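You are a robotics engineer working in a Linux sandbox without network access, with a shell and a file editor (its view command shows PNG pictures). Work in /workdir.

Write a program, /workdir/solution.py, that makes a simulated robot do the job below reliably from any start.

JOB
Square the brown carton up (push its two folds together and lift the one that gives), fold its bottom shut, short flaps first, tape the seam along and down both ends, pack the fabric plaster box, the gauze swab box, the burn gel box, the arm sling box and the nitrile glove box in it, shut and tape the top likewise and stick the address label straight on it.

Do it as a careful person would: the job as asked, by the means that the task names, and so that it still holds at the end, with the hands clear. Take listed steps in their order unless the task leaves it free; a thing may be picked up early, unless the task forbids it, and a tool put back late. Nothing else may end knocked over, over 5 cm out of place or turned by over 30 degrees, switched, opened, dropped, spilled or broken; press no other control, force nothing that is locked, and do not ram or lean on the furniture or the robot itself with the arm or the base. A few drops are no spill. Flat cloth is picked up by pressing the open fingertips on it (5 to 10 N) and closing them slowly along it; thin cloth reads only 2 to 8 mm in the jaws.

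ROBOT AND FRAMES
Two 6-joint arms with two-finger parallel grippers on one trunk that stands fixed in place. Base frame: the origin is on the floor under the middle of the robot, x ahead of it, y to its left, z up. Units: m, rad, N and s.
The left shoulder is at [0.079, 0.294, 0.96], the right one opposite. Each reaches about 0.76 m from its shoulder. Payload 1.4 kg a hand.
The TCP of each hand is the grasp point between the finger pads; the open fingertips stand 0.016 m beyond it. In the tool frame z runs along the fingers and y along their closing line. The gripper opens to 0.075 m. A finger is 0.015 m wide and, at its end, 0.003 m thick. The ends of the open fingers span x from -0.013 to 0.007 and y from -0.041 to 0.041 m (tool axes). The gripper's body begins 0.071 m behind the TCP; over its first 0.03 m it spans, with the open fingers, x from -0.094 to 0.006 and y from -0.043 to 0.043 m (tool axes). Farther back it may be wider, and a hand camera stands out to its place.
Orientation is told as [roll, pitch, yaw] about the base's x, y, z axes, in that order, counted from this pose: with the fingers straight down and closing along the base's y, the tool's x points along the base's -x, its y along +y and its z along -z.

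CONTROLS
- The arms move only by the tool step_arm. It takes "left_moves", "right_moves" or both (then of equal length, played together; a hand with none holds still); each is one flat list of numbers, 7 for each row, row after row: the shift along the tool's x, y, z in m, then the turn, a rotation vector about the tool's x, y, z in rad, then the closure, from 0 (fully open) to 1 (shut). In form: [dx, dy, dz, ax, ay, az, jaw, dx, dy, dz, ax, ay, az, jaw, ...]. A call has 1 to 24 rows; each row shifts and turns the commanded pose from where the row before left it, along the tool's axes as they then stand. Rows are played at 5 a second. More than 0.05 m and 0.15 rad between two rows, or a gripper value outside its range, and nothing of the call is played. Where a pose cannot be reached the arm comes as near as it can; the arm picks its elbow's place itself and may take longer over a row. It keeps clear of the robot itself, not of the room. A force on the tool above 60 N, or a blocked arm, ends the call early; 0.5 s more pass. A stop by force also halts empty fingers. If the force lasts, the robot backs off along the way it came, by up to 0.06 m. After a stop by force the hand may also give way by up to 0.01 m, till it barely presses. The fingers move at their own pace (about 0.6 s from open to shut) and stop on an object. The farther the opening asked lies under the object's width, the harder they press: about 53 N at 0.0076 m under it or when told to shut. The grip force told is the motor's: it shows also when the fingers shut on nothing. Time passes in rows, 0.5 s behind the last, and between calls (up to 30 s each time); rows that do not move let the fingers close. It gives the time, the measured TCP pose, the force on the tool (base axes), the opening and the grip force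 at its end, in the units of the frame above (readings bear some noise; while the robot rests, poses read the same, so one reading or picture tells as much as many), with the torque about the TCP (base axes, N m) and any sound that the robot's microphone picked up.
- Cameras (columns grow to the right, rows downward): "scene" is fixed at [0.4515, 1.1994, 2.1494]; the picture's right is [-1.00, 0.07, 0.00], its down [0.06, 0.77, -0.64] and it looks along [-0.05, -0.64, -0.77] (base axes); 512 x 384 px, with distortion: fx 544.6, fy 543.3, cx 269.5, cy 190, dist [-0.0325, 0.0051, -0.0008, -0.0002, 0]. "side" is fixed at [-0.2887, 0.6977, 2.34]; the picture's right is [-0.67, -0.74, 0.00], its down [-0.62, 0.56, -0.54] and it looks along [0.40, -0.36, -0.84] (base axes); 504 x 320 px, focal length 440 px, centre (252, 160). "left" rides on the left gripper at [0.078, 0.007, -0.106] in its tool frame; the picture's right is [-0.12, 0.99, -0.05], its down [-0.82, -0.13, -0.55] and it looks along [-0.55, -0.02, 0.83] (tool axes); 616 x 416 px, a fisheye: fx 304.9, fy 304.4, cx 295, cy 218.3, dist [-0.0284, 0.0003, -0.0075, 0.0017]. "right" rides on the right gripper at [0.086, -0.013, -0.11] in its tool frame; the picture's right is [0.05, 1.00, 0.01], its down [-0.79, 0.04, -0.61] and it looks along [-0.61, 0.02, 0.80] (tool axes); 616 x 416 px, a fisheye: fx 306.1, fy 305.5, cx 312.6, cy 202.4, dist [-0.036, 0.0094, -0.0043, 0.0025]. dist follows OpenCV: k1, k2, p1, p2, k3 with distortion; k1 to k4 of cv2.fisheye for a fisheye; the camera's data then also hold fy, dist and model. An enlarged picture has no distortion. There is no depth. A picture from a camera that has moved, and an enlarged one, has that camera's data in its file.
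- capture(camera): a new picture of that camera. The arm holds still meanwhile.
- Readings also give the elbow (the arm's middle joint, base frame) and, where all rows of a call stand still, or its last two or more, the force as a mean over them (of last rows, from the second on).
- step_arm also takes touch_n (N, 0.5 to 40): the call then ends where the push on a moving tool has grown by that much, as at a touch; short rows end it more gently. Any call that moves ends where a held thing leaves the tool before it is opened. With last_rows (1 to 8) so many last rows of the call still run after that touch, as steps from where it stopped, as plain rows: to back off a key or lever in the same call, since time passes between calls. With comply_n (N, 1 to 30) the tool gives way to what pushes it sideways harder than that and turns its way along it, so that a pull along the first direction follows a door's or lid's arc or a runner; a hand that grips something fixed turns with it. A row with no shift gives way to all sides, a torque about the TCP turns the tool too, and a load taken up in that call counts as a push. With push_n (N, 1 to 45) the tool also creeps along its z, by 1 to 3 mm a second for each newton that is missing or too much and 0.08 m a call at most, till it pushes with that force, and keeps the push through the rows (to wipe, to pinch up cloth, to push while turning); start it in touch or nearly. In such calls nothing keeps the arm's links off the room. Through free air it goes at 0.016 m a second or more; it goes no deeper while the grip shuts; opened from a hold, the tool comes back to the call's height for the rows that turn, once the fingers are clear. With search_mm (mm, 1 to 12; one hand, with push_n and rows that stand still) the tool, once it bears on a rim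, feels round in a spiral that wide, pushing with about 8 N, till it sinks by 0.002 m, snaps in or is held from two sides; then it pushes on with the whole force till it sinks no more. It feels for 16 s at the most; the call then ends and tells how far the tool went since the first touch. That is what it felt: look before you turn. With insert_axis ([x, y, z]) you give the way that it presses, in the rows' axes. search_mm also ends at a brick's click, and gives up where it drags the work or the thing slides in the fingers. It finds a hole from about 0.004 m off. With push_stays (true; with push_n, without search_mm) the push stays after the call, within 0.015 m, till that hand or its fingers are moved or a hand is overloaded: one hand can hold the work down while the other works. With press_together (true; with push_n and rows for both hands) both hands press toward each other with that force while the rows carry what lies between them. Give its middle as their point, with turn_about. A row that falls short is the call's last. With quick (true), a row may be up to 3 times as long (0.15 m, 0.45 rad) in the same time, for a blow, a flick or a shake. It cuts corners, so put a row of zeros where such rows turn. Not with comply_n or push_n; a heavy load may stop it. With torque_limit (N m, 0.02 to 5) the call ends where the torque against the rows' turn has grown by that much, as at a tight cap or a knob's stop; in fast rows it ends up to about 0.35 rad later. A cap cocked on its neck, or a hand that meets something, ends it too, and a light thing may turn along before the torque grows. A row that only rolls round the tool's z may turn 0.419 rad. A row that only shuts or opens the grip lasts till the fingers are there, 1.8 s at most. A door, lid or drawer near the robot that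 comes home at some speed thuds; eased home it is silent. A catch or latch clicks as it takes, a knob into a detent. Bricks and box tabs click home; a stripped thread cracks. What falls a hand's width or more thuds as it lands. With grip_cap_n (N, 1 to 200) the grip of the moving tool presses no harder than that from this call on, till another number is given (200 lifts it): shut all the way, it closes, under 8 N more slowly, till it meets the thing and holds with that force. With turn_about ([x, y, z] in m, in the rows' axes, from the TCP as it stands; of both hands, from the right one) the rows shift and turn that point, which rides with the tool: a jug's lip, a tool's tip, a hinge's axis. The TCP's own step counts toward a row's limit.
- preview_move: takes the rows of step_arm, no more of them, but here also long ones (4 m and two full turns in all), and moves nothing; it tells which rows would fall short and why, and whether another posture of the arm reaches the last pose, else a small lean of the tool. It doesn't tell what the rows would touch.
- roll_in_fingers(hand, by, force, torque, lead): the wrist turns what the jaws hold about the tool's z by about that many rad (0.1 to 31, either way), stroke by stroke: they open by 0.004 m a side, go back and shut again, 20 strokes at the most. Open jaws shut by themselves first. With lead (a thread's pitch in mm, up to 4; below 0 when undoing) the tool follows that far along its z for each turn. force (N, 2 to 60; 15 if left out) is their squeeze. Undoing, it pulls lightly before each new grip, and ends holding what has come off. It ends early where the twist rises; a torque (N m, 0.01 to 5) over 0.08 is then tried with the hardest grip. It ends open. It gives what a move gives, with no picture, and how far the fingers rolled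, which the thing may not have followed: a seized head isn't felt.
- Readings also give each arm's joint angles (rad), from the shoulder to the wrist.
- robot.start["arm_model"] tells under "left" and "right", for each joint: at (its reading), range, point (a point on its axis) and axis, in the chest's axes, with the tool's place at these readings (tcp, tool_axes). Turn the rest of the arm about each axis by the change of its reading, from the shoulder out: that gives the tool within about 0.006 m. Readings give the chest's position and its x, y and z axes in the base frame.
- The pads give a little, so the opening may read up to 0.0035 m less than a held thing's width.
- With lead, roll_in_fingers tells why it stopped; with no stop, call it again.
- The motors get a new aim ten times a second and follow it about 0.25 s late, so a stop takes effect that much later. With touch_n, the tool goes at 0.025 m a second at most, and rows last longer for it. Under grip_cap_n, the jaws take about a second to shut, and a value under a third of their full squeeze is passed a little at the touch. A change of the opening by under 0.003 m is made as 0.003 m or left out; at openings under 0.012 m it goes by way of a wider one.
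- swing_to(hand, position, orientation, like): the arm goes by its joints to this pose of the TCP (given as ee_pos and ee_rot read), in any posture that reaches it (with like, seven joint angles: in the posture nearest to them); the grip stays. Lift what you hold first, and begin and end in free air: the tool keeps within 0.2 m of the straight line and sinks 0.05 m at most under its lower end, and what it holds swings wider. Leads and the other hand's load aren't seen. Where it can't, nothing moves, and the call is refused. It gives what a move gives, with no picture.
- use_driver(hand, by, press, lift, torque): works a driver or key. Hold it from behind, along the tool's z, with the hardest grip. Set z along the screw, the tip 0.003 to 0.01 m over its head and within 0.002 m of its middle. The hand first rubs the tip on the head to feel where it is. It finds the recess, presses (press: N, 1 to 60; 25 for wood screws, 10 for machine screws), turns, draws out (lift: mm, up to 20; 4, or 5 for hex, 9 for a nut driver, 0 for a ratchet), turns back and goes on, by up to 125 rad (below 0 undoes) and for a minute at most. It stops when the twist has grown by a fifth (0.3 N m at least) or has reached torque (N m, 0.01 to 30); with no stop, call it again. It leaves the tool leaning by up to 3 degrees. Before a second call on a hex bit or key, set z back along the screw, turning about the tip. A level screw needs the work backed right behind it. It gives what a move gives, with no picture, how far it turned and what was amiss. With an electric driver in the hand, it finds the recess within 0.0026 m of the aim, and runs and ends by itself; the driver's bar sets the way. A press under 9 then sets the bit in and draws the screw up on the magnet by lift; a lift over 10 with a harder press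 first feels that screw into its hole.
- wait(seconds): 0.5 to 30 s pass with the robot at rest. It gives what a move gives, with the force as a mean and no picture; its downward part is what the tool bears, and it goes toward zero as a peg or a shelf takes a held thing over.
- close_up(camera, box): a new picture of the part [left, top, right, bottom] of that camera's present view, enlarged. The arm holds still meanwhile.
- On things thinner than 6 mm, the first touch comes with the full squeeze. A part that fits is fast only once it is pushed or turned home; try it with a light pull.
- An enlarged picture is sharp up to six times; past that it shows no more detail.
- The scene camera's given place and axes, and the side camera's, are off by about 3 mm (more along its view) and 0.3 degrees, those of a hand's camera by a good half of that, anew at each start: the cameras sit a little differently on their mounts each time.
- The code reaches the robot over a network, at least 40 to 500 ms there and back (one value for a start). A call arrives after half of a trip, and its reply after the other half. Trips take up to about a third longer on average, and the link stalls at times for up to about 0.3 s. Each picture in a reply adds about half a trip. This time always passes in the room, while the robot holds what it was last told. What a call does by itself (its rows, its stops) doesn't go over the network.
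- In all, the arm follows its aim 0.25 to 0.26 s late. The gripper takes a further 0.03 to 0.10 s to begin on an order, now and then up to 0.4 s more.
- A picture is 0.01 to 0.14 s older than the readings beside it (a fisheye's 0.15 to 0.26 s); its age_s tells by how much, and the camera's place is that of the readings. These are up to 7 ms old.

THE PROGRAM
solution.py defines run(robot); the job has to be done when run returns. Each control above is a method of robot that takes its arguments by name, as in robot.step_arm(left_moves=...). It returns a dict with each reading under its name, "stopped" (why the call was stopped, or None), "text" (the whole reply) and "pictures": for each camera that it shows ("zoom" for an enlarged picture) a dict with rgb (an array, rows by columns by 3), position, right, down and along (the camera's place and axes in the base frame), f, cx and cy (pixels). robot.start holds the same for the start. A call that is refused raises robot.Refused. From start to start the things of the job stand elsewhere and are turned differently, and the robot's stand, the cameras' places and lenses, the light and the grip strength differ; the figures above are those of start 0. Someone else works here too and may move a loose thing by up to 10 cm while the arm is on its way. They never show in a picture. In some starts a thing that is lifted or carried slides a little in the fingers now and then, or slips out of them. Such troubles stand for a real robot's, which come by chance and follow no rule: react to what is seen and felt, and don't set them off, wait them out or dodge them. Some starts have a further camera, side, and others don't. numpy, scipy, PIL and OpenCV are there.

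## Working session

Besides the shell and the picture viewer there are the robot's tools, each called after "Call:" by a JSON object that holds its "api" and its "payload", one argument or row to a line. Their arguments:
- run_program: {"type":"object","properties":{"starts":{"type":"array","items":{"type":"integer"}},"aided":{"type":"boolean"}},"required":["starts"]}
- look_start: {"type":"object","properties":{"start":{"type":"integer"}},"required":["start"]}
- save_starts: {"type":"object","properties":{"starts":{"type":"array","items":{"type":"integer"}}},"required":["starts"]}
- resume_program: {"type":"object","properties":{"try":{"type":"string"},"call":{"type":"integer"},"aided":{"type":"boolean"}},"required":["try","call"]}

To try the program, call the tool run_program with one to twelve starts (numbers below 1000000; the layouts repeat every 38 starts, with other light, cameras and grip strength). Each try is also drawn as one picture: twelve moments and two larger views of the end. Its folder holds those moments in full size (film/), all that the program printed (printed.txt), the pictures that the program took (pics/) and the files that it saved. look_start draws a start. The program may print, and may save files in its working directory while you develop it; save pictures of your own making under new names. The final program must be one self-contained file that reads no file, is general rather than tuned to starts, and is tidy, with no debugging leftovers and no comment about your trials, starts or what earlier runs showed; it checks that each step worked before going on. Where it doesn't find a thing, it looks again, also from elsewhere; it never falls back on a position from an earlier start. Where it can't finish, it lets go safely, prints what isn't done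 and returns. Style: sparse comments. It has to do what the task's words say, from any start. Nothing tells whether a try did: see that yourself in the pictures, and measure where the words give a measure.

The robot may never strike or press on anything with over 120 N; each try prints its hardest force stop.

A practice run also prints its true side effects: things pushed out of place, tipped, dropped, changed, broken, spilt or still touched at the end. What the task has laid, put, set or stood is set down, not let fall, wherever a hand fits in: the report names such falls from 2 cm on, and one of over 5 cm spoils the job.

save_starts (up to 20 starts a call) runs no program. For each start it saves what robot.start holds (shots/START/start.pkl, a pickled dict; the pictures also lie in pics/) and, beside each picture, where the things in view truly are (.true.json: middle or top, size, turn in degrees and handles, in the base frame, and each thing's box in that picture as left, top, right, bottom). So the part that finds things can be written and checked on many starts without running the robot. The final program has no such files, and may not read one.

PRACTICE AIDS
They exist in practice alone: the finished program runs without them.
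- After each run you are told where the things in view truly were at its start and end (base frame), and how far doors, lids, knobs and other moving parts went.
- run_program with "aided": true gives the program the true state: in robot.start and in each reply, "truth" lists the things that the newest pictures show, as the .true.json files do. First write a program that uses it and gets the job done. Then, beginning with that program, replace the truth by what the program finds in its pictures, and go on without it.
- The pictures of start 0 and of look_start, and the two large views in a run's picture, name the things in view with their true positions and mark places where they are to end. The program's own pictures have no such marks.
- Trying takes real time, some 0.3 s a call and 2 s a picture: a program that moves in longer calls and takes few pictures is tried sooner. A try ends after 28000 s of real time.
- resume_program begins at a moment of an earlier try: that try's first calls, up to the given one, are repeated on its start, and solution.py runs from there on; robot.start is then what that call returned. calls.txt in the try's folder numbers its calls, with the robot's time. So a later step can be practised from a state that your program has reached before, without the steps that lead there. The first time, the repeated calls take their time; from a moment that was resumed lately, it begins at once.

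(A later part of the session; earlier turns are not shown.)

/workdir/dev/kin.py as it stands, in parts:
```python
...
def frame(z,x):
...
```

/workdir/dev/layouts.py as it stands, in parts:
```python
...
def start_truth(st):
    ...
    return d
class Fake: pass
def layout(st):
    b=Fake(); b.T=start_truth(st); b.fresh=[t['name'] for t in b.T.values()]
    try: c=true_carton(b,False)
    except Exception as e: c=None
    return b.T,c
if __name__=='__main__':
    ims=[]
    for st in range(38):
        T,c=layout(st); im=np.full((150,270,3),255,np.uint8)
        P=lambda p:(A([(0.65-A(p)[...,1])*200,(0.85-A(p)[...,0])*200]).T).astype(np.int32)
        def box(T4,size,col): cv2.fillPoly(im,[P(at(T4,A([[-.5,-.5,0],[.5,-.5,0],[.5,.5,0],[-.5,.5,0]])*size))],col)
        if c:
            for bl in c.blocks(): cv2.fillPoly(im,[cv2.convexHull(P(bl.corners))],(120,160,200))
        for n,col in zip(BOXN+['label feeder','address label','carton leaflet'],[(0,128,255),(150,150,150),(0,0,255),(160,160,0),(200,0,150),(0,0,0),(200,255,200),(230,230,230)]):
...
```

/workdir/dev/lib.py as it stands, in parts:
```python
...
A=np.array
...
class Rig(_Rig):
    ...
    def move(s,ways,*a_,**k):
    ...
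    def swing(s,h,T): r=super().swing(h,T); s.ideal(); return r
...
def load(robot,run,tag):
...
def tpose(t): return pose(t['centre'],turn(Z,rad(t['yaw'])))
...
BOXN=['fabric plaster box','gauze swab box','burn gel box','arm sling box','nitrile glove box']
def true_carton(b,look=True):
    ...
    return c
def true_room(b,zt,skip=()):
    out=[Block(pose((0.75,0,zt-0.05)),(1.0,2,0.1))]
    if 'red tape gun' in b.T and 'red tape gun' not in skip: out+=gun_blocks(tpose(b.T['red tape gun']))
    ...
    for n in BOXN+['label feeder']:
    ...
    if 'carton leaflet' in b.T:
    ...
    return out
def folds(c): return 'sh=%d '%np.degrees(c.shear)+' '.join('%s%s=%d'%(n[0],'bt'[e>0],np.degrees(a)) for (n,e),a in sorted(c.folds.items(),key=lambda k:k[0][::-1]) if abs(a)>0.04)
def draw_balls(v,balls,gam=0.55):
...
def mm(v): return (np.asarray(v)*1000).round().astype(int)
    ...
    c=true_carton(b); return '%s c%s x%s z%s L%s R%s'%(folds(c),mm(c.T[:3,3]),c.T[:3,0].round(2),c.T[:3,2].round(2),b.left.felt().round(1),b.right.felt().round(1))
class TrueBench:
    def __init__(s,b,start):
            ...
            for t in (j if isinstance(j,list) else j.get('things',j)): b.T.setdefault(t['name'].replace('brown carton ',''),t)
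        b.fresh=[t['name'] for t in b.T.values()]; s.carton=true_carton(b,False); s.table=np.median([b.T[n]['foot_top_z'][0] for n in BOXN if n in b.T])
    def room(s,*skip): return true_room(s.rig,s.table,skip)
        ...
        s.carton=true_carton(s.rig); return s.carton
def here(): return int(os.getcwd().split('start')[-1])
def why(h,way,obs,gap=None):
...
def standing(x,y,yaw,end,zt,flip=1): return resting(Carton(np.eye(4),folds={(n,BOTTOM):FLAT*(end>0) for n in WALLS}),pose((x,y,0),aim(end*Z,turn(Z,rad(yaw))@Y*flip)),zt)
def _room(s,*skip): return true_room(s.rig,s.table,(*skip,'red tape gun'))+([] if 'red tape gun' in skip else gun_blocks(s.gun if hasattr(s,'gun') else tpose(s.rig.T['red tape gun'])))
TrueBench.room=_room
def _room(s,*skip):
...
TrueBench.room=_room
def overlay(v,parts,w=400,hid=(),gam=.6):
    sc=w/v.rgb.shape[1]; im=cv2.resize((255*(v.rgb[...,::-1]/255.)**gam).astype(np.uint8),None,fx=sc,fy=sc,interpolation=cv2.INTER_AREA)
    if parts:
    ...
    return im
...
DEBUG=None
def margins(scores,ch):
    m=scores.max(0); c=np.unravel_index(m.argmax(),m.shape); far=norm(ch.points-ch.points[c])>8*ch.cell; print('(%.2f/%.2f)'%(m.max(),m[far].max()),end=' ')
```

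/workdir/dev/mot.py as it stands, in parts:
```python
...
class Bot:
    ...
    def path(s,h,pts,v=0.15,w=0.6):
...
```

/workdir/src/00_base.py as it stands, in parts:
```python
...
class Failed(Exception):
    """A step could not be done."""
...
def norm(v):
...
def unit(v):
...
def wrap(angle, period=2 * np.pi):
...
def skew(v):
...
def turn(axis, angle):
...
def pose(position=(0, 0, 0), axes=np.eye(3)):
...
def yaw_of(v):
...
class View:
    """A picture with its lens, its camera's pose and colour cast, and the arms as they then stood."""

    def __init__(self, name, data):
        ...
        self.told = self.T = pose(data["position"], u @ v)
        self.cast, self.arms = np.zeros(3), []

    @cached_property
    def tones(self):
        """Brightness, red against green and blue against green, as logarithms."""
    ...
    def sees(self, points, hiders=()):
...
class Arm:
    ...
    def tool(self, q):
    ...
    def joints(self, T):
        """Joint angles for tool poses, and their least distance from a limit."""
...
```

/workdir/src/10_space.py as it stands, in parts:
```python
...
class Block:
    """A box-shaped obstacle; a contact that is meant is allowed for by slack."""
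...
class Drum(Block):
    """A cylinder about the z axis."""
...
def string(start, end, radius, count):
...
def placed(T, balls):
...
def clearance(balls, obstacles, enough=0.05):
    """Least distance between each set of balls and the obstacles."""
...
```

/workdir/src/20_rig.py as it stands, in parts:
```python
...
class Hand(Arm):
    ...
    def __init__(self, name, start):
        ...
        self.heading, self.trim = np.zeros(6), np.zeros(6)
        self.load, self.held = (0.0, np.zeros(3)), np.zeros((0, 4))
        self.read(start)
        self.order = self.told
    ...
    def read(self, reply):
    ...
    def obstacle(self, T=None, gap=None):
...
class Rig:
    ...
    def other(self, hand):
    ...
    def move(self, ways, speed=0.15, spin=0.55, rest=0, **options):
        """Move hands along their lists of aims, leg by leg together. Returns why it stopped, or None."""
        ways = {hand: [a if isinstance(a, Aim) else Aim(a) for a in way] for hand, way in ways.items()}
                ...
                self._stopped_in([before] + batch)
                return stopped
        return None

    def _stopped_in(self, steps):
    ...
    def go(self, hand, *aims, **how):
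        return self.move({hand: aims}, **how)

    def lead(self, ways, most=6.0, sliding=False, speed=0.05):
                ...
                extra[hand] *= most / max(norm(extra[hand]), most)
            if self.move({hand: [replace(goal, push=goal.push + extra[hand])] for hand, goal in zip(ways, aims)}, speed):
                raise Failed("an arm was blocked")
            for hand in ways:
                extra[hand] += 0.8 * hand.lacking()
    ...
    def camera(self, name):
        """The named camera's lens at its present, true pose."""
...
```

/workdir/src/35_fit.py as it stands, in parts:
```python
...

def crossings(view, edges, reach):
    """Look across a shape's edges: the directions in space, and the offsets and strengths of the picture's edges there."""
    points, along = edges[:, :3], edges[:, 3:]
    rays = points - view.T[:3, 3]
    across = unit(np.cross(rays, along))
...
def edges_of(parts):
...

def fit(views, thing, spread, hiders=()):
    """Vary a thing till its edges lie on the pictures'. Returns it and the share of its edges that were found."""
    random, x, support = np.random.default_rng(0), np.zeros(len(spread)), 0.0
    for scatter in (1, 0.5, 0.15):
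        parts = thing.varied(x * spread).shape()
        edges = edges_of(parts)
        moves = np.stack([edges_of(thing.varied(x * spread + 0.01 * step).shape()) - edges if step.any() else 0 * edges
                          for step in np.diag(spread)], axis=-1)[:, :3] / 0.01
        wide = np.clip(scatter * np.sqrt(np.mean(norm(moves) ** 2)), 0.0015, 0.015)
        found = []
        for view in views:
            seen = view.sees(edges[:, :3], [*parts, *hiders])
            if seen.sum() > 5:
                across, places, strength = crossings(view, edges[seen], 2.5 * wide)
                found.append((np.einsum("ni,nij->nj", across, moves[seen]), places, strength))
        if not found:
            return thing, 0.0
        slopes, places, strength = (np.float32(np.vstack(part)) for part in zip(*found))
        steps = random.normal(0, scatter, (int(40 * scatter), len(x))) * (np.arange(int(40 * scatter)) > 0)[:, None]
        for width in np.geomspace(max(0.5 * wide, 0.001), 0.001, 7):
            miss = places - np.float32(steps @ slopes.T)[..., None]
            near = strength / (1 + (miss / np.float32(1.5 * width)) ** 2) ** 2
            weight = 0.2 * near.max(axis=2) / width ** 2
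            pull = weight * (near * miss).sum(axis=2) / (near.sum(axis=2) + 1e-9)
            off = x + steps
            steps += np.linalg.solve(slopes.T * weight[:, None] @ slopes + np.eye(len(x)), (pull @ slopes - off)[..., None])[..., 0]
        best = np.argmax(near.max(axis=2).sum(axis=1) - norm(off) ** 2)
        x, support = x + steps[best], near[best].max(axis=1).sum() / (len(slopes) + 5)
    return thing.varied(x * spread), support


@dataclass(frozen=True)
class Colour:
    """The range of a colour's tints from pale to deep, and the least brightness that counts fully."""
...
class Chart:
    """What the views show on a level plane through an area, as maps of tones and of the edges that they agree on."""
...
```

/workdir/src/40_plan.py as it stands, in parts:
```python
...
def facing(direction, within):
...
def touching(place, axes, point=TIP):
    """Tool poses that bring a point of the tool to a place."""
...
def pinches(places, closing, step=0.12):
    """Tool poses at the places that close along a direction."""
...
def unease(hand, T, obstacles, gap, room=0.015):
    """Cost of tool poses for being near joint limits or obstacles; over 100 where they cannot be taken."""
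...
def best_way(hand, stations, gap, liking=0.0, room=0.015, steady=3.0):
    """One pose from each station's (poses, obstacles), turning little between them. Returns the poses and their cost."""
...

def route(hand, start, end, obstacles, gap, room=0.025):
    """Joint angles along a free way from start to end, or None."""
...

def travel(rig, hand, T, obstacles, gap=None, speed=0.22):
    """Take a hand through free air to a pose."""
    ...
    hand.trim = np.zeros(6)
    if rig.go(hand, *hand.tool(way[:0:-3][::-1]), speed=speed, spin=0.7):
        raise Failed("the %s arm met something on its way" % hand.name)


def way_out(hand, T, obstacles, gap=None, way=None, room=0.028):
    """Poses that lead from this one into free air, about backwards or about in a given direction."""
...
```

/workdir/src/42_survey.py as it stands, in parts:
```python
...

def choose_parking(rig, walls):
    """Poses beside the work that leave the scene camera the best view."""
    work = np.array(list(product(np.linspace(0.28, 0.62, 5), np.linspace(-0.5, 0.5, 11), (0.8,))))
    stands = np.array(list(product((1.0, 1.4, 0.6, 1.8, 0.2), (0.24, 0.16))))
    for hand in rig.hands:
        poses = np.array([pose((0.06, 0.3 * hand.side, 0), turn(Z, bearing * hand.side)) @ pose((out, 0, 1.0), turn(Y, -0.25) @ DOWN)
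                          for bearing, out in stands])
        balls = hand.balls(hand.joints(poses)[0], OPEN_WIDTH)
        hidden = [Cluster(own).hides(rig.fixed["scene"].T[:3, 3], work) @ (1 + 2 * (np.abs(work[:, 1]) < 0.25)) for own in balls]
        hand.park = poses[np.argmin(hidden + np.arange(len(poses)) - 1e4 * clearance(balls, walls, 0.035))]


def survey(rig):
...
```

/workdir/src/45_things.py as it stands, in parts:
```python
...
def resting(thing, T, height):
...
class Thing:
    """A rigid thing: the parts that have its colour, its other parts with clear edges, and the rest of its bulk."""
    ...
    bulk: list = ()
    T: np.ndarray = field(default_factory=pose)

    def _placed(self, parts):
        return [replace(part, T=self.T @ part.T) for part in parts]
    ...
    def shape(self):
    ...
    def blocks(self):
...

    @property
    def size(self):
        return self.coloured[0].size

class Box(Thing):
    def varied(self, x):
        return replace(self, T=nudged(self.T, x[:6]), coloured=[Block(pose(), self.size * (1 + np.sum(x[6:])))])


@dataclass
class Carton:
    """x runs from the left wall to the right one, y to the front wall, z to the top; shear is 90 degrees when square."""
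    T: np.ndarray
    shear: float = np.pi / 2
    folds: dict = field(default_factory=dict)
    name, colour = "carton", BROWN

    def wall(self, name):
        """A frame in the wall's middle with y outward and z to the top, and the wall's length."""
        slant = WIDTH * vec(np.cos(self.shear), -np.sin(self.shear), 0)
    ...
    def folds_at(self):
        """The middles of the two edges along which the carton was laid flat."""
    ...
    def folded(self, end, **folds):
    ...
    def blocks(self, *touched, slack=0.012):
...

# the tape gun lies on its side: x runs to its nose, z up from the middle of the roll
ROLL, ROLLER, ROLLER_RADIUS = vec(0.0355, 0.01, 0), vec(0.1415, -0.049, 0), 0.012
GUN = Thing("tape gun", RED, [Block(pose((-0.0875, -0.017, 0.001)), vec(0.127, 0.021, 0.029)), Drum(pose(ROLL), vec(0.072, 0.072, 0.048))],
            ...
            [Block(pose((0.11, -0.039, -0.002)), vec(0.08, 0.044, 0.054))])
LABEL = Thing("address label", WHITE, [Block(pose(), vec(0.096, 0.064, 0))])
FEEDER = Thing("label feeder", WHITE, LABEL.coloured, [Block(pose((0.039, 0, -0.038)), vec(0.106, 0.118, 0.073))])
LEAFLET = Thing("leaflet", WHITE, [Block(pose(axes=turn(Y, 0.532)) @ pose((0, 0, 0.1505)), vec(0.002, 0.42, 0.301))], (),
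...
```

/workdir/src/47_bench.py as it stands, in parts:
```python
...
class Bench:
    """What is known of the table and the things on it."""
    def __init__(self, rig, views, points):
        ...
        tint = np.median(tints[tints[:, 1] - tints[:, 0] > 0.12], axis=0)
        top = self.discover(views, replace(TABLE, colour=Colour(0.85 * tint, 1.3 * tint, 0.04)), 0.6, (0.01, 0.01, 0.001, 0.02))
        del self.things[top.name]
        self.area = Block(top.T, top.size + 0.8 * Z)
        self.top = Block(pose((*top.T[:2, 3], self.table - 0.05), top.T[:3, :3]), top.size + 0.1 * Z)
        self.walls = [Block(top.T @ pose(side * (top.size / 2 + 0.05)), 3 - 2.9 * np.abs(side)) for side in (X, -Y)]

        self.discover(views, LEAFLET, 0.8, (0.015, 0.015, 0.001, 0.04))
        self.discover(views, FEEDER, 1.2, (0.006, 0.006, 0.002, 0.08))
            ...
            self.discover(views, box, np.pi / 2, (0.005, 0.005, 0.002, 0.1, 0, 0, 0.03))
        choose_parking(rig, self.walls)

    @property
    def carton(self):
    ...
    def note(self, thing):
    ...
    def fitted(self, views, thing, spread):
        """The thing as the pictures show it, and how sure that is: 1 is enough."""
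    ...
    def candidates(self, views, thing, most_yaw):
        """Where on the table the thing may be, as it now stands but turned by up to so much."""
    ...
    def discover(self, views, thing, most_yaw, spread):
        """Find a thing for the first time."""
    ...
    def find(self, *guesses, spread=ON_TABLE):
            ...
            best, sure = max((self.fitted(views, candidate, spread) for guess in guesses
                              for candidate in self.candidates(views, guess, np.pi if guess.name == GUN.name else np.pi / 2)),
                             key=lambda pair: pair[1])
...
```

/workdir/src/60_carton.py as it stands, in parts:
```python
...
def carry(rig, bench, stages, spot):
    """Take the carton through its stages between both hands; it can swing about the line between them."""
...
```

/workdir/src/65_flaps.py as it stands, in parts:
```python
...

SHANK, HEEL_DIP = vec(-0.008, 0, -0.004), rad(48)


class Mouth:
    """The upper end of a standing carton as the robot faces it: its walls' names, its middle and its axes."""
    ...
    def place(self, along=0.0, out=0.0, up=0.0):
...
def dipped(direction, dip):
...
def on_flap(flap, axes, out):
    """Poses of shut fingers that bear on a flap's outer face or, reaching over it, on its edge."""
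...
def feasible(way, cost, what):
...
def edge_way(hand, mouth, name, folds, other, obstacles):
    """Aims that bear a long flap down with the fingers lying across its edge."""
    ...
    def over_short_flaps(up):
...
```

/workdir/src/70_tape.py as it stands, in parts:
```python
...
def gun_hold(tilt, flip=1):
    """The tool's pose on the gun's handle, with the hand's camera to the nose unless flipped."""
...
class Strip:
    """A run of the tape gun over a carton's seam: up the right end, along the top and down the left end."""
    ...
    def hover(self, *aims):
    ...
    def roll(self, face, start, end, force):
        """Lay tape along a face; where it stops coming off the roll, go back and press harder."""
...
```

```bash
cd /workdir/dev && ls ../shots | tr '\n' ' '; python3 - <<'E'
from layouts import *
for st in (10,48,86,26,64,102):
    T=start_truth(st); print(st,[(n[:8],mm(T[n]['centre'])[:2].tolist(),round(T[n]['yaw'])) for n in ['brown carton','red tape gun','address label']+BOXN if n in T])
E
```

```text
0 1 10 102 108 11 111 12 13 14 15 16 17 18 19 2 20 21 22 23 24 25 26 27 28 29 3 30 31 32 33 34 35 36 37 4 48 5 52 6 61 64 7 70 73 8 86 9 90 99 10 [('address ', [578, 542], -71), ('fabric p', [456, 537], -111), ('gauze sw', [340, 413], -79), ('burn gel', [731, -268], -37), ('arm slin', [548, 401], -46), ('nitrile ', [517, -263], 75)]
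48 [('brown ca', [481, 203], -79), ('red tape', [596, -101], 11), ('address ', [578, 542], -71), ('fabric p', [456, 537], -111), ('gauze sw', [340, 413], -79), ('burn gel', [731, -268], -37), ('arm slin', [548, 401], -46), ('nitrile ', [517, -263], 75)]
86 [('brown ca', [481, 203], -79), ('red tape', [596, -101], 11), ('address ', [578, 542], -71), ('fabric p', [456, 537], -111), ('gauze sw', [340, 413], -79), ('burn gel', [731, -268], -37), ('arm slin', [548, 401], -46), ('nitrile ', [517, -263], 75)]
26 [('brown ca', [501, 252], -82), ('address ', [552, 501], -81), ('fabric p', [548, -244], -94), ('gauze sw', [281, 517], 73), ('burn gel', [292, 386], -72), ('arm slin', [759, -254], -61), ('nitrile ', [383, 437], -130)]
64 [('brown ca', [501, 252], -82), ('red tape', [573, -60], -42), ('address ', [552, 501], -81), ('fabric p', [548, -244], -94), ('gauze sw', [281, 517], 73), ('burn gel', [292, 386], -72), ('arm slin', [759, -255], -61), ('nitrile ', [384, 437], -130)]
102 [('brown ca', [501, 252], -82), ('address ', [552, 501], -81), ('fabric p', [548, -244], -94), ('gauze sw', [281, 517], 73), ('burn gel', [292, 386], -72), ('arm slin', [759, -255], -61), ('nitrile ', [384, 437], -130)]
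```

```bash
cd /workdir/dev && cat > benches.py <<'E'
from lib import *
import lib, warnings; warnings.simplefilter('ignore')
from layouts import start_truth, Fake
def make(st):
    sts=[s for s in (st,st+38,st+76) if os.path.isdir(f'/workdir/shots/{s}')]
    T={}
    for s in sts[::-1]: T.update(start_truth(s))
    f=Fake(); f.T=T; f.fresh=[t['name'] for t in T.values()]; c=true_carton(f,False)
    c=Carton(pose(c.T[:3,3],aim(c.T[:3,2]*(1,1,0),c.T[:3,0]*(1,1,0))),rad(2))
    r=Fake(); r.start=pickle.load(open(f'/workdir/shots/{st}/start.pkl','rb')); b=Rig(r); b.robot=None
    T0=start_truth(st); zt=np.median([T0[n]['foot_top_z'][0] for n in BOXN if n in T0])
    w=Bench.__new__(Bench); w.rig=b; w.things={}; w.table=zt; w.area=Block(pose((0.6,0,0.8)),vec(1,1.9,.8)); w.peek=lambda t:[]
    w.note(resting(c,c.T,zt)); G=tpose(T['red tape gun']); G[2,3]=zt+.029; w.note(replace(GUN,T=G))
    L=tpose(T['address label'])@pose(axes=turn(Z,np.pi/2)); L[2,3]=zt+.075; w.note(replace(FEEDER,T=L))
    for x in BOXES: w.note(resting(replace(x,coloured=[Block(pose(),A(T[x.name]['size']))]),tpose(T[x.name]),zt))
    views=[b.camera(n) for n in (*b.fixed,'left','right')]
    chart=Chart(views,w.area,zt,TRUNK,0.02); tints=chart.tones[(chart.weights>0.02)&(norm(chart.points-c.T[:3,3])<0.3),1:]; tint=np.median(tints[tints[:,1]-tints[:,0]>0.12],axis=0)
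    def best(t,y,sp): return max((w.fitted(views[:-2],g,sp) for g in w.candidates(views,t,y)),key=lambda p:p[1])
    top,s1=best(replace(TABLE,colour=Colour(0.85*tint,1.3*tint,0.04)),0.6,(.01,.01,.001,.02)); w.area=Block(top.T,top.size+.8*Z)
    lf,s2=best(LEAFLET,.8,(.015,.015,.001,.04)); w.note(lf)
    o=at(inv(top.T),[c.folds_at().mean(0),lf.T[:3,3],G[:3,3],L[:3,3]])[:,:2]
    print(st,'%.1f %.1f'%(s1,s2),mm(top.T[:2,3]),round(np.degrees(yaw_of(top.T[:,0]))),*mm(o),[round(np.degrees(wrap(yaw_of(t)-yaw_of(top.T[:,0])))) for t in (c.T[:,2],lf.T[:,0],G[:,0])])
    return dict(table=zt,top=top.T,things={n:(t.T,None if n=='carton' else t.size) for n,t in w.things.items()})
if __name__=='__main__': pickle.dump({st:make(st) for st in range(38)},open('/workdir/dev/benches.pkl','wb'))
E
time python3 benches.py
```

```text
Traceback (most recent call last):
  File "/workdir/dev/benches.py", line 24, in <module>
    if __name__=='__main__': pickle.dump({st:make(st) for st in range(38)},open('/workdir/dev/benches.pkl','wb'))
                                             ~~~~^^^^
  File "/workdir/dev/benches.py", line 13, in make
    w.note(resting(c,c.T,zt)); G=tpose(T['red tape gun']); G[2,3]=zt+.029; w.note(replace(GUN,T=G))
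                                       ~^^^^^^^^^^^^^^^^
KeyError: 'red tape gun'

real	0m0.871s
user	0m0.889s
sys	0m0.073s
```

```bash
cd /workdir/dev && python3 - <<'E'
s=open('benches.py').read()
s=s.replace("    T={}\n","    T={}\n    for p in glob.glob(f'/workdir/runs/0[38]1_start{st}/ck_cal.pkl'): T.update({n:t for n,t in pickle.load(open(p,'rb'))[0].T.items() if 'flap' not in n and 'wall' not in n})\n")
s=s.replace("    f=Fake(); f.T=T;","    miss=[n for n in BOXN+['red tape gun','address label'] if n not in T]\n    if miss: print(st,'MISSING',miss); return\n    f=Fake(); f.T=T;")
open('benches.py','w').write(s)
E
time python3 benches.py
```

```text
0 1.2 1.4 [590 -13] 10 [-139   60] [37 82] [ -66 -187] [ 33 425] [11, -1, -47]
1 1.6 1.5 [ 591 -131] 4 [-130   51] [80 57] [ -65 -184] [ 52 353] [3, 0, -8]
2 1.6 1.3 [ 559 -137] 1 [-121   79] [79 98] [ -64 -192] [ 64 414] [-25, -2, -54]
3 1.6 1.9 [ 499 -279] -13 [-97  78] [79 50] [ -61 -206] [ 31 397] [0, 0, -40]
4 1.0 1.6 [490 -94] -2 [-96  84] [67 67] [ -71 -188] [ 27 406] [1, 0, 12]
5 1.1 1.3 [490 -67] 6 [-135  121] [82 44] [ -62 -206] [ 30 397] [-3, 0, -6]
6 1.3 1.4 [ 525 -105] 4 [-90  76] [81 46] [ -63 -192] [ 39 395] [-1, -1, 4]
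7 1.0 1.4 [ 510 -316] -15 [-92  86] [86 57] [ -62 -198] [ 33 405] [0, 0, -25]
8 1.3 1.7 [631 -88] 9 [-152   64] [70 65] [ -59 -211] [ 48 411] [-6, 0, 27]
9 1.1 1.1 [ 449 -124] -6 [-103   70] [71 70] [ -46 -188] [106 354] [11, 0, -25]
10 1.1 1.4 [612  91] 12 [-106   62] [82 72] [ -56 -184] [ 60 448] [-1, 0, -1]
11 1.2 1.4 [ 470 -274] -15 [-88  79] [87 64] [ -53 -192] [ 36 399] [0, 0, 10]
12 1.7 1.7 [498 -17] 1 [-96  77] [76 55] [ -59 -198] [ 28 398] [0, 0, -16]
13 1.2 1.4 [553 -57] -2 [-94  80] [78 51] [ -66 -196] [ 42 381] [1, 0, 13]
14 1.0 1.2 [551   2] 2 [-93  76] [84 59] [ -63 -212] [ 33 396] [0, 0, -5]
15 1.3 1.3 [611  69] 11 [-94  93] [80 67] [ -78 -183] [ 32 414] [0, -1, -8]
16 1.5 1.5 [545  32] 3 [-86 132] [77 23] [ -64 -189] [ 50 390] [-4, 1, -4]
17 1.9 1.5 [ 489 -150] 0 [-118  111] [80 53] [ -72 -206] [ 33 398] [4, 0, 9]
18 1.5 1.5 [554 127] 14 [-128   54] [80 59] [ -73 -203] [ 54 428] [5, -1, -4]
19 1.1 1.4 [ 440 -214] -13 [-103  118] [83 72] [ -63 -177] [ 50 388] [5, 0, 14]
20 1.1 1.7 [569 -45] 11 [-92  79] [77 58] [ -58 -208] [ 36 398] [0, -1, -2]
21 0.9 1.8 [ 475 -168] -11 [-87  71] [62 70] [ -87 -202] [-43 358] [-2, 0, -44]
22 0.8 1.0 [ 524 -240] -10 [-142   18] [ 72 109] [ -64 -212] [ 57 421] [20, -3, -49]
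23 1.1 1.6 [538 -21] 12 [-130   54] [49 87] [ -52 -205] [ 48 419] [2, 0, -1]
24 1.3 1.9 [625 -16] 2 [-103   82] [57 61] [ -60 -199] [ 17 351] [-2, 0, 1]
25 1.1 1.4 [543 -52] 13 [-86 103] [ 76 121] [ -63 -155] [ 77 449] [-7, 0, -1]
26 1.2 0.9 [583 132] 14 [-59  61] [87 61] [ -56 -184] [ 58 366] [-6, 0, -56]
27 1.1 1.7 [481  43] 11 [-126   83] [76 56] [ -49 -187] [ 88 417] [17, -1, -37]
28 1.0 1.3 [ 495 -187] -12 [-93  74] [86 40] [ -60 -192] [ 33 394] [0, -1, -8]
29 1.1 1.7 [571  80] 14 [-88  80] [84 61] [ -67 -203] [ 37 401] [0, 0, 4]
30 1.5 1.0 [ 463 -163] -6 [-107   72] [102  26] [ -50 -188] [161 352] [8, 0, -41]
31 1.0 1.4 [608  10] 7 [-105  107] [65 90] [ -87 -177] [ 24 425] [0, -1, 19]
32 0.9 1.3 [ 527 -160] -1 [-86  91] [90 63] [ -62 -175] [ 38 411] [0, 1, -15]
33 1.1 1.6 [ 513 -184] -15 [-119   51] [83 67] [ -55 -208] [ 36 354] [9, 0, 6]
34 1.2 1.9 [544 -37] 9 [-123   65] [57 75] [ -67 -194] [ 37 436] [-3, -1, -41]
35 1.1 1.1 [663  31] 4 [-131   67] [94 36] [ -69 -189] [ 33 393] [11, 0, -14]
36 1.3 1.6 [ 626 -103] 5 [-149   86] [77 59] [ -80 -208] [142 354] [-11, 0, -3]
37 1.1 1.6 [479 -37] 5 [-155   69] [75 92] [ -53 -194] [ 57 413] [-3, 3, -47]
real	1m1.994s
user	1m36.838s
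sys	0m2.561s
```

```bash
cd /workdir && mkdir -p old7 && cp -r src dev/lib.py old7/ && cd dev && python3 - <<'E'
import re
s=open('lib.py').read()
a=s.index('def true_room'); b=s.index('def folds(c)'); s=s[:a]+s[b:]
a=s.index('class TrueBench'); b=s.index('def here()'); s=s[:a]+s[b:]
a=s.index('def _room(s,*skip): return'); b=s.index('def overlay'); s=s[:a]+s[b:]
s=s[:s.index('def margins')]
s+='''class Fake: pass
class IdealBench(Bench):
    def __init__(s,st,jitter=None):
        d=pickle.load(open('/workdir/dev/benches.pkl','rb'))[st]; r=Fake(); r.start=pickle.load(open(f'/workdir/shots/{st}/start.pkl','rb')); s.rig=Rig(r); s.rig.robot=None
        J=np.eye(4) if jitter is None else jitter
        s.things={}; s.table=d['table']; s.set_table(replace(TABLE,T=J@d['top']))
        for t in [Carton(np.eye(4),rad(2)),LEAFLET,FEEDER,GUN,*BOXES]:
            T,size=d['things'][t.name]; t=replace(t,T=J@T)
            s.note(replace(t,coloured=[Block(pose(),size)]) if isinstance(t,Box) else t)
        for h in s.rig.hands: s.rig.swing(h,h.park)
    def peek(s,t): return []
    def glance(s,t,spread=None): return s.note(t)
    def check(s,*a): pass
'''
open('lib.py','w').write(s)
s=open('../src/47_bench.py').read()
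a=s.index("        top = self.discover(views, replace(TABLE"); b=s.index("        self.discover(views, LEAFLET")
s=s[:a]+"""        self.discover(views, replace(TABLE, colour=Colour(0.85 * tint, 1.3 * tint, 0.04)), 0.6, (0.01, 0.01, 0.001, 0.02))
        self.set_table(self.things.pop(TABLE.name))

"""+s[b:]
s=s.replace("""        choose_parking(rig, self.walls)
""","""
    def set_table(self, top):
        \"\"\"The table stands in a corner, with walls behind it and at its right end.\"\"\"
        self.area = Block(top.T, top.size + 0.8 * Z)
        self.top = Block(pose((*top.T[:2, 3], self.table - 0.05), top.T[:3, :3]), top.size + 0.1 * Z)
        self.walls = [Block(top.T @ pose(side * (top.size / 2 + 0.05)), 3 - 2.9 * np.abs(side)) for side in (X, -Y)]
        choose_parking(self.rig, self.walls)
""")
open('../src/47_bench.py','w').write(s)
E
cat > t_map.py <<'E'
from lib import *
w=IdealBench(6); b=w.rig; L,R=b.hands; zt=w.table; room=[Block(pose((.75,0,zt-.05)),vec(1,2,.1))]+TRUNK
def parts(c,hold):
    m=Mouth(c); m=Mouth(m.folded(FLAT,FLAT,FLAT)); s=Strip(b,m,hold); R.held=placed(inv(hold),GUN_BALLS); R.gap=.022
    first=A([a.T for a in (s.on(0,-HALF-TAB,lift=.04),s.on(1,.012-HALF),s.on(1,-.04))]); rest=A([a.T for a in (s.on(1,.04),s.on(1,HALF-.011),s.on(2,HALF-.016,lift=.005),s.on(2,HALF+TAB),s.aim(HALF+.016,-TAB,CUT_SLANT))])
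    Th=touching(m.place(.04),aim(dipped(-m.along,1.05),m.along))
    c1=unease(R,first,room,None).max(); c2=unease(L,Th[None],room+[R.obstacle(T) for T in first],.05).max()
    c3=unease(R,rest,room,None).max(); c4=unease(R,rest,[L.obstacle(L.tool(ASIDE))],None).max()
    gun=[R.obstacle(T) for T in rest[1:]]; spots=A(list(product((0,.03,.06),(.02,.04,.06)))); ax=facing(-Z,1.2)[::3]
    c5=unease(L,np.vstack([touching(m.place(*p,.002),ax) for p in spots]),room+gun,0,.025).min() if max(c1,c2,c3,c4)<100 else 0
    return A([c1,c2,c3,c4,c5])
for end in (BOTTOM,TOP):
  print('end',end,'  cols: y; each yaw 0,10,20,30,40,50; a first, h hold, r rest, s aside, b brace')
  for x in (.36,.40,.44,.48,.52):
    row=[]
    for y in (-.2,-.15,-.1,-.05,0,.05,.1):
        t=''
        for yaw in range(0,51,10):
            p=min((parts(standing(x,y,yaw,end,zt),gun_hold(tl)) for tl in (0,.3)),key=lambda p:p.sum())
            t+=str(min(9,int(p.sum()))) if p.max()<100 else 'ahrsb'[np.argmax(p>=100)].upper() if p[np.argmax(p>=100)]>5000 else 'ahrsb'[np.argmax(p>=100)]
        row.append(t)
    print(x,*row)
E
time python3 t_map.py
```

```text
end -1   cols: y; each yaw 0,10,20,30,40,50; a first, h hold, r rest, s aside, b brace
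0.36 bb2011 bb2000 bbb000 bbbb10 Rbbb40 RRbsbb RRRsss
0.4 HHb113 bbb000 bbb100 bbbb10 Rbbb40 RRRbb2 RRRbsb
0.44 HHHHHH Hbb200 bbb100 Rbb400 RRbb30 RRRbb1 RRRRbb
0.48 HHHHHH HHHHHH Hbbb00 Rbbb10 RRbb30 RRRbb1 RRRRbb
0.52 HHHHHH HHHHHH HHHHH2 HHbb40 HRbbb0 RRRbb1 RRRRbb
end 1   cols: y; each yaw 0,10,20,30,40,50; a first, h hold, r rest, s aside, b brace
0.36 b41rrr b41rrr Ab1rrr Abbrrr Rbbrrr RRbrrr RRRrrr
0.4 bb12rr b411rr bb204r 3b333r Rbbb7r RRbsrr RRRbsr
0.44 HH6112 bb2000 3b4000 2bb100 R4bb20 RRbbb2 RRRbbb
0.48 HHHHHH HHb100 bbb000 Rbb100 RRb310 RRRb41 RRRbbb
0.52 HHHHHA HHHHHH HHb300 Rbb300 RRbb10 RRRb30 RRRRb2
real	1m18.171s
user	1m11.602s
sys	0m6.717s
```

```bash
cd /workdir && python3 - <<'E'
def sub(f,*pairs):
    s=open('src/'+f).read()
    for a,b in pairs:
        assert s.count(a)==1,(f,a,s.count(a)); s=s.replace(a,b)
    open('src/'+f,'w').write(s)
open('dev/ed.py','w').write('''def sub(f,*pairs):
    import glob
    f=f if '/' in f else glob.glob('/workdir/src/'+f+'*')[0]; s=open(f).read()
    for a,b in zip(pairs[::2],pairs[1::2]):
        if '...' in a and s.count(a)==0:
            p,q=a.split('.....'); assert s.count(p)==1,(f,p,s.count(p)); i=s.index(p); j=s.index(q,i+len(p))+len(q); s=s[:i]+b+s[j:]
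        else:
            assert s.count(a)==1,(f,a,s.count(a)); s=s.replace(a,b)
    open(f,'w').write(s)
''')
import sys; sys.path.insert(0,'dev'); from ed import sub
sub('00','''"""A picture with its lens, its camera's pose and colour cast, and the arms as they then stood."""''',
 '''"""A picture with its lens, its camera's pose and the doubt in it, its colour cast, and the arms as they then stood."""''',
 "self.cast, self.arms = np.zeros(3), []","self.cast, self.arms = np.zeros(3), []\n        self.sway = 0.004 if name in (\"left\", \"right\") else 0.0004")
sub('20',"        self.load, self.held = (0.0, np.zeros(3)), np.zeros((0, 4))\n","        self.carry()\n",
"    @property\n    def strain(self):",'''    def carry(self, thing=None, hold=pose()):
        """Note what the hand holds, and the tool's pose in that thing's frame."""
        self.thing, self.hold = thing, hold
        self.held = placed(inv(hold), thing.balls()) if thing else np.zeros((0, 4))
        self.load = (thing.mass if thing else 0.0, inv(hold)[:3, 3])

    @property
    def busy(self):
        return bool(self.thing or self.goal.push.any() or self.gap > self.goal.gap + 0.0015)

    @property
    def strain(self):''',
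'''together. Returns why it stopped, or None."""''','''together."""''',
"                return stopped\n        return None\n","                raise Failed(\"a move was stopped: %s\" % stopped)\n",
"        return self.move({hand: aims}, **how)","        self.move({hand: aims}, **how)",
'''            if self.move({hand: [replace(goal, push=goal.push + extra[hand])] for hand, goal in zip(ways, aims)}, speed):
                raise Failed("an arm was blocked")
''','''            self.move({hand: [replace(goal, push=goal.push + extra[hand])] for hand, goal in zip(ways, aims)}, speed)
''')
sub('35',"def fit(views, thing, spread, hiders=()):.....return thing.varied(x * spread), support\n",'''def fit(views, thing, spread, hiders=()):
    """Vary a thing till its edges lie on the pictures'. Returns it and the share of its edges that were found."""
    random, own, support = np.random.default_rng(0), len(spread), 0.0
    x = np.zeros(own + 2 * len(views))
    for scatter in (1, 0.5, 0.15):
        parts = thing.varied(x[:own] * spread).shape()
        edges = edges_of(parts)
        moves = np.stack([edges_of(thing.varied(x[:own] * spread + 0.01 * step).shape()) - edges if step.any() else 0 * edges
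                          for step in np.diag(spread)], axis=-1)[:, :3] / 0.01
        wide = np.clip(scatter * np.sqrt(np.mean(norm(moves) ** 2)), 0.0015, 0.015)
        found = []
        for k, view in enumerate(views):
            seen = view.sees(edges[:, :3], [*parts, *hiders])
            if seen.sum() > 5:
                sways = view.sway * skew(edges[seen, :3] - view.T[:3, 3]) @ view.T[:3, :2] @ np.eye(2, 2 * len(views), 2 * k)
                across, places, strength = crossings(view, edges[seen, :3] + sways @ x[own:], edges[seen, 3:], 2.5 * wide)
                found.append((np.einsum("ni,nij->nj", across, np.dstack([moves[seen], sways])), places, strength))
        if not found:
            return thing, 0.0
        slopes, places, strength = (np.float32(np.vstack(part)) for part in zip(*found))
        steps = np.zeros((int(40 * scatter), len(x)))
        steps[1:, :own] = random.normal(0, scatter, (len(steps) - 1, own))
        for width in np.geomspace(max(0.5 * wide, 0.001), 0.001, 7):
            miss = places - np.float32(steps @ slopes.T)[..., None]
            near = strength / (1 + (miss / np.float32(1.5 * width)) ** 2) ** 2
            weight = 0.2 * near.max(axis=2) / width ** 2
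            pull = weight * (near * miss).sum(axis=2) / (near.sum(axis=2) + 1e-9)
            off = x + steps
            steps += np.linalg.solve(slopes.T * weight[:, None] @ slopes + np.eye(len(x)), (pull @ slopes - off)[..., None])[..., 0]
        best = np.argmax(near.max(axis=2).sum(axis=1) - norm(off) ** 2)
        x, support = x + steps[best], near[best].max(axis=1).sum() / (len(slopes) + 5)
    return thing.varied(x[:own] * spread), support
''',"def crossings(view, edges, reach):","def crossings(view, points, along, reach):","    points, along = edges[:, :3], edges[:, 3:]\n","")
sub('40','''    if rig.go(hand, *hand.tool(way[:0:-3][::-1]), speed=speed, spin=0.7):
        raise Failed("the %s arm met something on its way" % hand.name)
''','''    rig.go(hand, *hand.tool(way[:0:-3][::-1]), speed=0.15 if hand.thing else 0.22, spin=0.7)
''',"def travel(rig, hand, T, obstacles, gap=None, speed=0.22):","def travel(rig, hand, T, obstacles, gap=None):",
'''def reach(rig, hand, T, obstacles, gap=None, way=None):.....speed=0.07)
''','''def hover(rig, hand, T, obstacles, gap=None, way=None):
    """Travel to where the way out of a pose ends. Returns the way in."""
    poses = way_out(hand, T, [*obstacles, *TRUNK], gap, way)
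    travel(rig, hand, poses[-1], obstacles, gap)
    return poses[-2::-1]


def reach(rig, hand, T, obstacles, gap=None, way=None):
    rig.go(hand, *hover(rig, hand, T, obstacles, gap, way), speed=0.07)
''',"def route(hand,",'''def feasible(plan, cost, what):
    if cost >= 100:
        raise Failed("there is no room to " + what)
    return plan


def route(hand,''')
sub('42','''def choose_parking(rig, walls):.....        balls = hand''','''def choose_parking(rig, walls):
    """Poses beside the work that leave the scene camera the best view, and turn the hands' cameras to the work."""
    work = np.array(list(product(np.linspace(0.28, 0.62, 5), np.linspace(-0.5, 0.5, 11), (0.8,))))
    for hand in rig.hands:
        poses = []
        for bearing, out in product((1.0, 1.4, 0.6, 1.8, 0.2), (0.24, 0.16)):
            T = pose(hand.base * (1, 1, 0) + turn(Z, bearing * hand.side) @ vec(out, 0, 1.02), facing(-Z, 0.7))
            cameras = T @ hand.mount
            askance = norm(cameras[:, :3, 2] - unit(work.mean(axis=0) - cameras[:, :3, 3]))
            poses.append(T[np.argmin(unease(hand, T, [], None) + 6 * askance ** 2)])
        poses = np.array(poses)
        balls = hand''',"clearance(balls, walls, 0.035)","clearance(balls, walls + TRUNK, 0.035)")
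sub('45',"    T: np.ndarray = field(default_factory=pose)\n","    T: np.ndarray = field(default_factory=pose)\n    mass: float = 0.0\n",
'''class Box(Thing):
    def varied''','''class Box(Thing):
    opening, squeeze, half_turn = OPEN_WIDTH, 9.0, np.pi / 2

    def holds(self):
        """Tool poses across the box's width, in its frame, and how much each is disliked."""
        along, tilt = np.array(list(product((0, 0.14, 0.28, -0.22), np.arange(-8, 4) * 0.15))).T
        holds = pose(along[:, None] * self.size * X + (self.size[2] / 2 - 0.003) * Z, turn(Y, tilt) @ DOWN)
        return np.vstack([holds, pose(axes=turn(Z, np.pi)) @ holds]), np.tile(2 * np.abs(along) + np.sin(tilt) ** 2, 2)

    def balls(self):
        radius = self.size[2] / 2
        x, y, _ = np.maximum(self.size / 2 - 0.8 * radius, 0)
        return np.vstack([string((-x, side, 0), (x, side, 0), radius, 3) for side in (-y, y)])

    def varied''',
'''@dataclass
class Carton:''','''class Gun(Thing):
    """The tape gun lies on its side: x runs to its nose, z up from the middle of the roll."""
    opening, squeeze, half_turn = 0.06, 200, np.pi

    def holds(self):
        """Those with the tool's x to the nose are fit for taping."""
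        tilt, flip = np.array(list(product((0.2, 0.35, 0.05, -0.15, 0.55, 0.75, -0.35), (1, -1)))).T
        return pose((-0.05, -0.017, -0.004), [aim(-Z + np.tan(t) * X, f * X) for t, f in zip(tilt, flip)]), 4 * (tilt - 0.2) ** 2

    def balls(self):
        return np.vstack([string((-0.14, -0.017, 0), (-0.04, -0.017, 0), 0.017, 5), string((0.1, -0.04, 0), (0.125, -0.045, 0), 0.033, 2),
                          [(*(ROLL + 0.026 * turn(Z, k * np.pi / 4) @ X), 0.033) for k in range(8)]])


class Label(Thing):
    """x runs from the free end to the end that rests on the feeder."""
    opening, squeeze, half_turn = 0.04, 200, np.pi / 2

    def holds(self):
        bearing, flip = np.array(list(product(np.arange(-0.9, 0.91, 0.15), (1, -1)))).T
        return pose((-0.045, 0, 0), [aim(turn(Z, b) @ X - 0.1 * Z, f * turn(Z, b) @ Y) for b, f in zip(bearing, flip)]), 3 * bearing ** 2

    def balls(self):
        return np.vstack([string((-0.02, y, 0), (0.04, y, -0.025), 0.01, 3) for y in (-0.024, 0.024)])


@dataclass
class Carton:''','''    name, colour = "carton", BROWN''','''    name, colour, half_turn = "carton", BROWN, np.pi / 2''',
"# the tape gun lies on its side: x runs to its nose, z up from the middle of the roll\n","",
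'''GUN = Thing("tape gun".....0.054))])
''','''GUN = Gun("tape gun", RED, [Block(pose((-0.0875, -0.017, 0.001)), vec(0.127, 0.021, 0.029)), Drum(pose(ROLL), vec(0.072, 0.072, 0.048))],
          [Drum(pose(ROLL), vec(0.107, 0.107, 0.048)), Drum(pose(ROLLER - 0.002 * Z), vec(0.023, 0.023, 0.052))],
          [Block(pose((0.11, -0.039, -0.002)), vec(0.08, 0.044, 0.054))], mass=0.48)
''','LABEL = Thing(','LABEL = Label(','FEEDER = Thing(','FEEDER = Label(')
sub('47',"np.pi if guess.name == GUN.name else np.pi / 2","guess.half_turn")
sub('65','''def feasible(way, cost, what):.....    return way


''','',
'''    def folded(self, short, near, far):.....far})
''','''    def fold(self, name):
        return self.carton.folds.get((name, self.end), 0.0)

    def folded(self, short, *long):
        """The carton with its short flaps and, if given, its near and its far flap at these angles."""
        return self.carton.folded(self.end, left=short, right=short, **dict(zip((self.near, self.far), long)))
''',
'''def fold_short_flaps(rig, bench):.....    for hand, way in ways.items():
        reach''','''def short_flap_way(hand, mouth, room):
    """Aims that fold a short flap far past flat, since it springs back."""
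    name, folds = mouth.left if hand.side > 0 else mouth.right, rad(np.arange(-15, 136, 15))
    folds[0] += min(mouth.fold(name), 0)
    fence = Block(pose(mouth.place(-0.1 * hand.side, 0, 0.25), aim(Z, mouth.along)), (0.2, 0.6, 0.42))
    flaps = mouth.carton.flap(name, mouth.end, folds)[0]
    stations = []
    for flap, fold in zip(flaps, folds):
        axes, out = facing(-flap[:3, 1], 1.1 + max(1.2 - fold, 0)), np.interp(fold, (1.3, 2.1), (0.064, 0.044))
        axes = axes[hand.joints(touching(at(flap, out * Z), axes))[1] > 0]
        stations.append((on_flap(flap, axes, out), [*room, *TRUNK, fence, *mouth.folded(fold).blocks(*mouth.flaps(), slack=0.006)]))
    way = feasible(*best_way(hand, stations, 0, room=0.012), "fold the short flaps")
    return [Aim(T, 0, -3.5 * (fold > 0) * flap[:3, 1]) for T, flap, fold in zip(way, flaps, folds)]


def fold_short_flaps(rig, bench):
    """Both at once, so that the carton stays put."""
    mouth, room = Mouth(bench.carton), bench.room(Carton)
    ways = {hand: short_flap_way(hand, mouth, room) for hand in rig.hands}
    for hand, way in ways.items():
        reach''',
'''def fold_long_flaps(rig, bench, target):.....    far = 0.58 * folds[len(way) - 1]
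''','''def over_short_flaps(mouth, up):
    """The right hand's pose with its tips over one short flap and its heel over the other."""
    return touching(mouth.place(0.06, -0.024, up), aim(dipped(mouth.along, HEEL_DIP), Z), (-0.006, 0, 0.016))


def far_flap_way(rig, mouth, room):
    """Poses of the left hand as it folds the far flap in a pinch, beside the right hand."""
    left, right = rig.hands
    feasible(None, unease(right, np.array([over_short_flaps(mouth, up) for up in (0, 0.05)]), room + TRUNK, 0).max(), "hold the short flaps")
    flaps = mouth.carton.flap(mouth.far, mouth.end, FAR_FOLDS)[0]
    holds = inv(flaps[0]) @ pinches(at(flaps[0], 0.058 * Z) + 0.095 * mouth.along, mouth.out, 0.06)
    costs = np.array([unease(left, flap @ holds, [*room, *TRUNK, right.obstacle(over_short_flaps(mouth, 0.07 * (fold > 0.8)), 0),
                                                  *mouth.folded(1.8, 0, fold).blocks(*mouth.flaps(mouth.far))], CARD)
                      for flap, fold in zip(flaps, FAR_FOLDS)])
    k = np.argmin(costs[:5].sum(axis=0) + np.minimum(costs[5:], 8).sum(axis=0))
    return feasible(flaps @ holds[k], costs[:5, k].max(), "take hold of the far flap")[costs[:, k] < 100]


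def fold_long_flaps(rig, bench, target):
    """The right hand keeps the short flaps down till the far flap has passed over them."""
    left, right = rig.hands
    mouth, room = Mouth(bench.carton), bench.room(Carton)
    way = far_flap_way(rig, mouth, room)
    far = 0.58 * FAR_FOLDS[len(way) - 1]
''',"SHANK, HEEL_DIP = vec(-0.008, 0, -0.004), rad(48)\n","SHANK, HEEL_DIP = vec(-0.008, 0, -0.004), rad(48)\nFAR_FOLDS = rad(vec(0, 15, 30, 45, 55, 63, 70))\n")
E
cd dev && cat > t_map.py <<'E'
from lib import *
w=IdealBench(6); b=w.rig; L,R=b.hands; zt=w.table; room=[Block(pose((.75,0,zt-.05)),vec(1,2,.1))]
end=int(sys.argv[1]); tt=np.zeros(4); nn=np.zeros(4)
print('end',end,[h.joints(h.park)[0] for h in b.hands])
for x in (.32,.36,.40,.44,.48,.51):
    row=[]
    for y in (-.2,-.15,-.1,-.05,0,.05,.1):
        t=''
        for yaw in range(-10,41,10):
            m=Mouth(standing(x,y,yaw,end,zt)); r='?'
            try:
                for k,f in enumerate((lambda:far_flap_way(b,m,room),lambda:edge_way(R,m,m.near,rad(np.arange(0,91,30)),.8,room+[L.obstacle(W[3],CARD)]),lambda:short_flap_way(L,m,room),lambda:short_flap_way(R,m,room))):
                    t0=time.time(); o=f(); tt[k]+=time.time()-t0; nn[k]+=1
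                    if k==0: W=o
                r=str(len(W))
            except Failed as e: r='h' if 'hold the short' in str(e) else 'felr'[k]
            t+=r
        row.append(t)
    print(x,*row)
print(tt/nn)
E
export OMP_NUM_THREADS=1 OPENBLAS_NUM_THREADS=1; (python3 t_map.py -1 > /tmp/a.txt 2>&1 & python3 t_map.py 1 > /tmp/b.txt 2>&1; wait); cat /tmp/a.txt /tmp/b.txt
```

```text
end -1 [array([ 0.951, -0.28 ,  1.901,  1.391,  0.179,  1.882]), array([-1.094, -0.328,  1.948,  1.309, -0.388, -1.68 ])]
0.32 777rrh h777rr hh777r hhh777 hhh55l hhhhff hhhhff
0.36 777rhh h777rh hh77rr hh777l hhh667 hhhh55 hhhhff
0.4 777rhh h777rh h777rh hh777h hhh77h hhh76h hhhh5h
0.44 777hhh h777hh h777hh hh777h hh777h hhh77h hhh7hh
0.48 777hhh h77hhh h777hh hh77hh hh77hh hhh7hh hhhhhh
0.51 flhhhh f77hhh h77hhh hh7hhh hh7hhh hhhhhh hhhhhh
[0.038 0.127 0.32  0.31 ]
end 1 [array([ 0.951, -0.28 ,  1.901,  1.391,  0.179,  1.882]), array([-1.094, -0.328,  1.948,  1.309, -0.388, -1.68 ])]
0.32 77eeer h66eee hh55ee hhh55r hhhfff hhhhff hhhhff
0.36 77eeer h66eer hh55er hh555l hhh555 hhhhff hhhhff
0.4 777err h76rrr h765rl hh655r hhh555 hhh555 hhhhff
0.44 777rrh h777rh h776rl hh655r hh7555 hhh555 hhh65h
0.48 777rhh h77rrh h777rh hh766h hh765h hhh65h hhh7hh
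0.51 f77rhh f777hh h777hh hh77hh hh77hh hhh7hh hhhhhh
[0.036 0.124 0.338 0.332]
```

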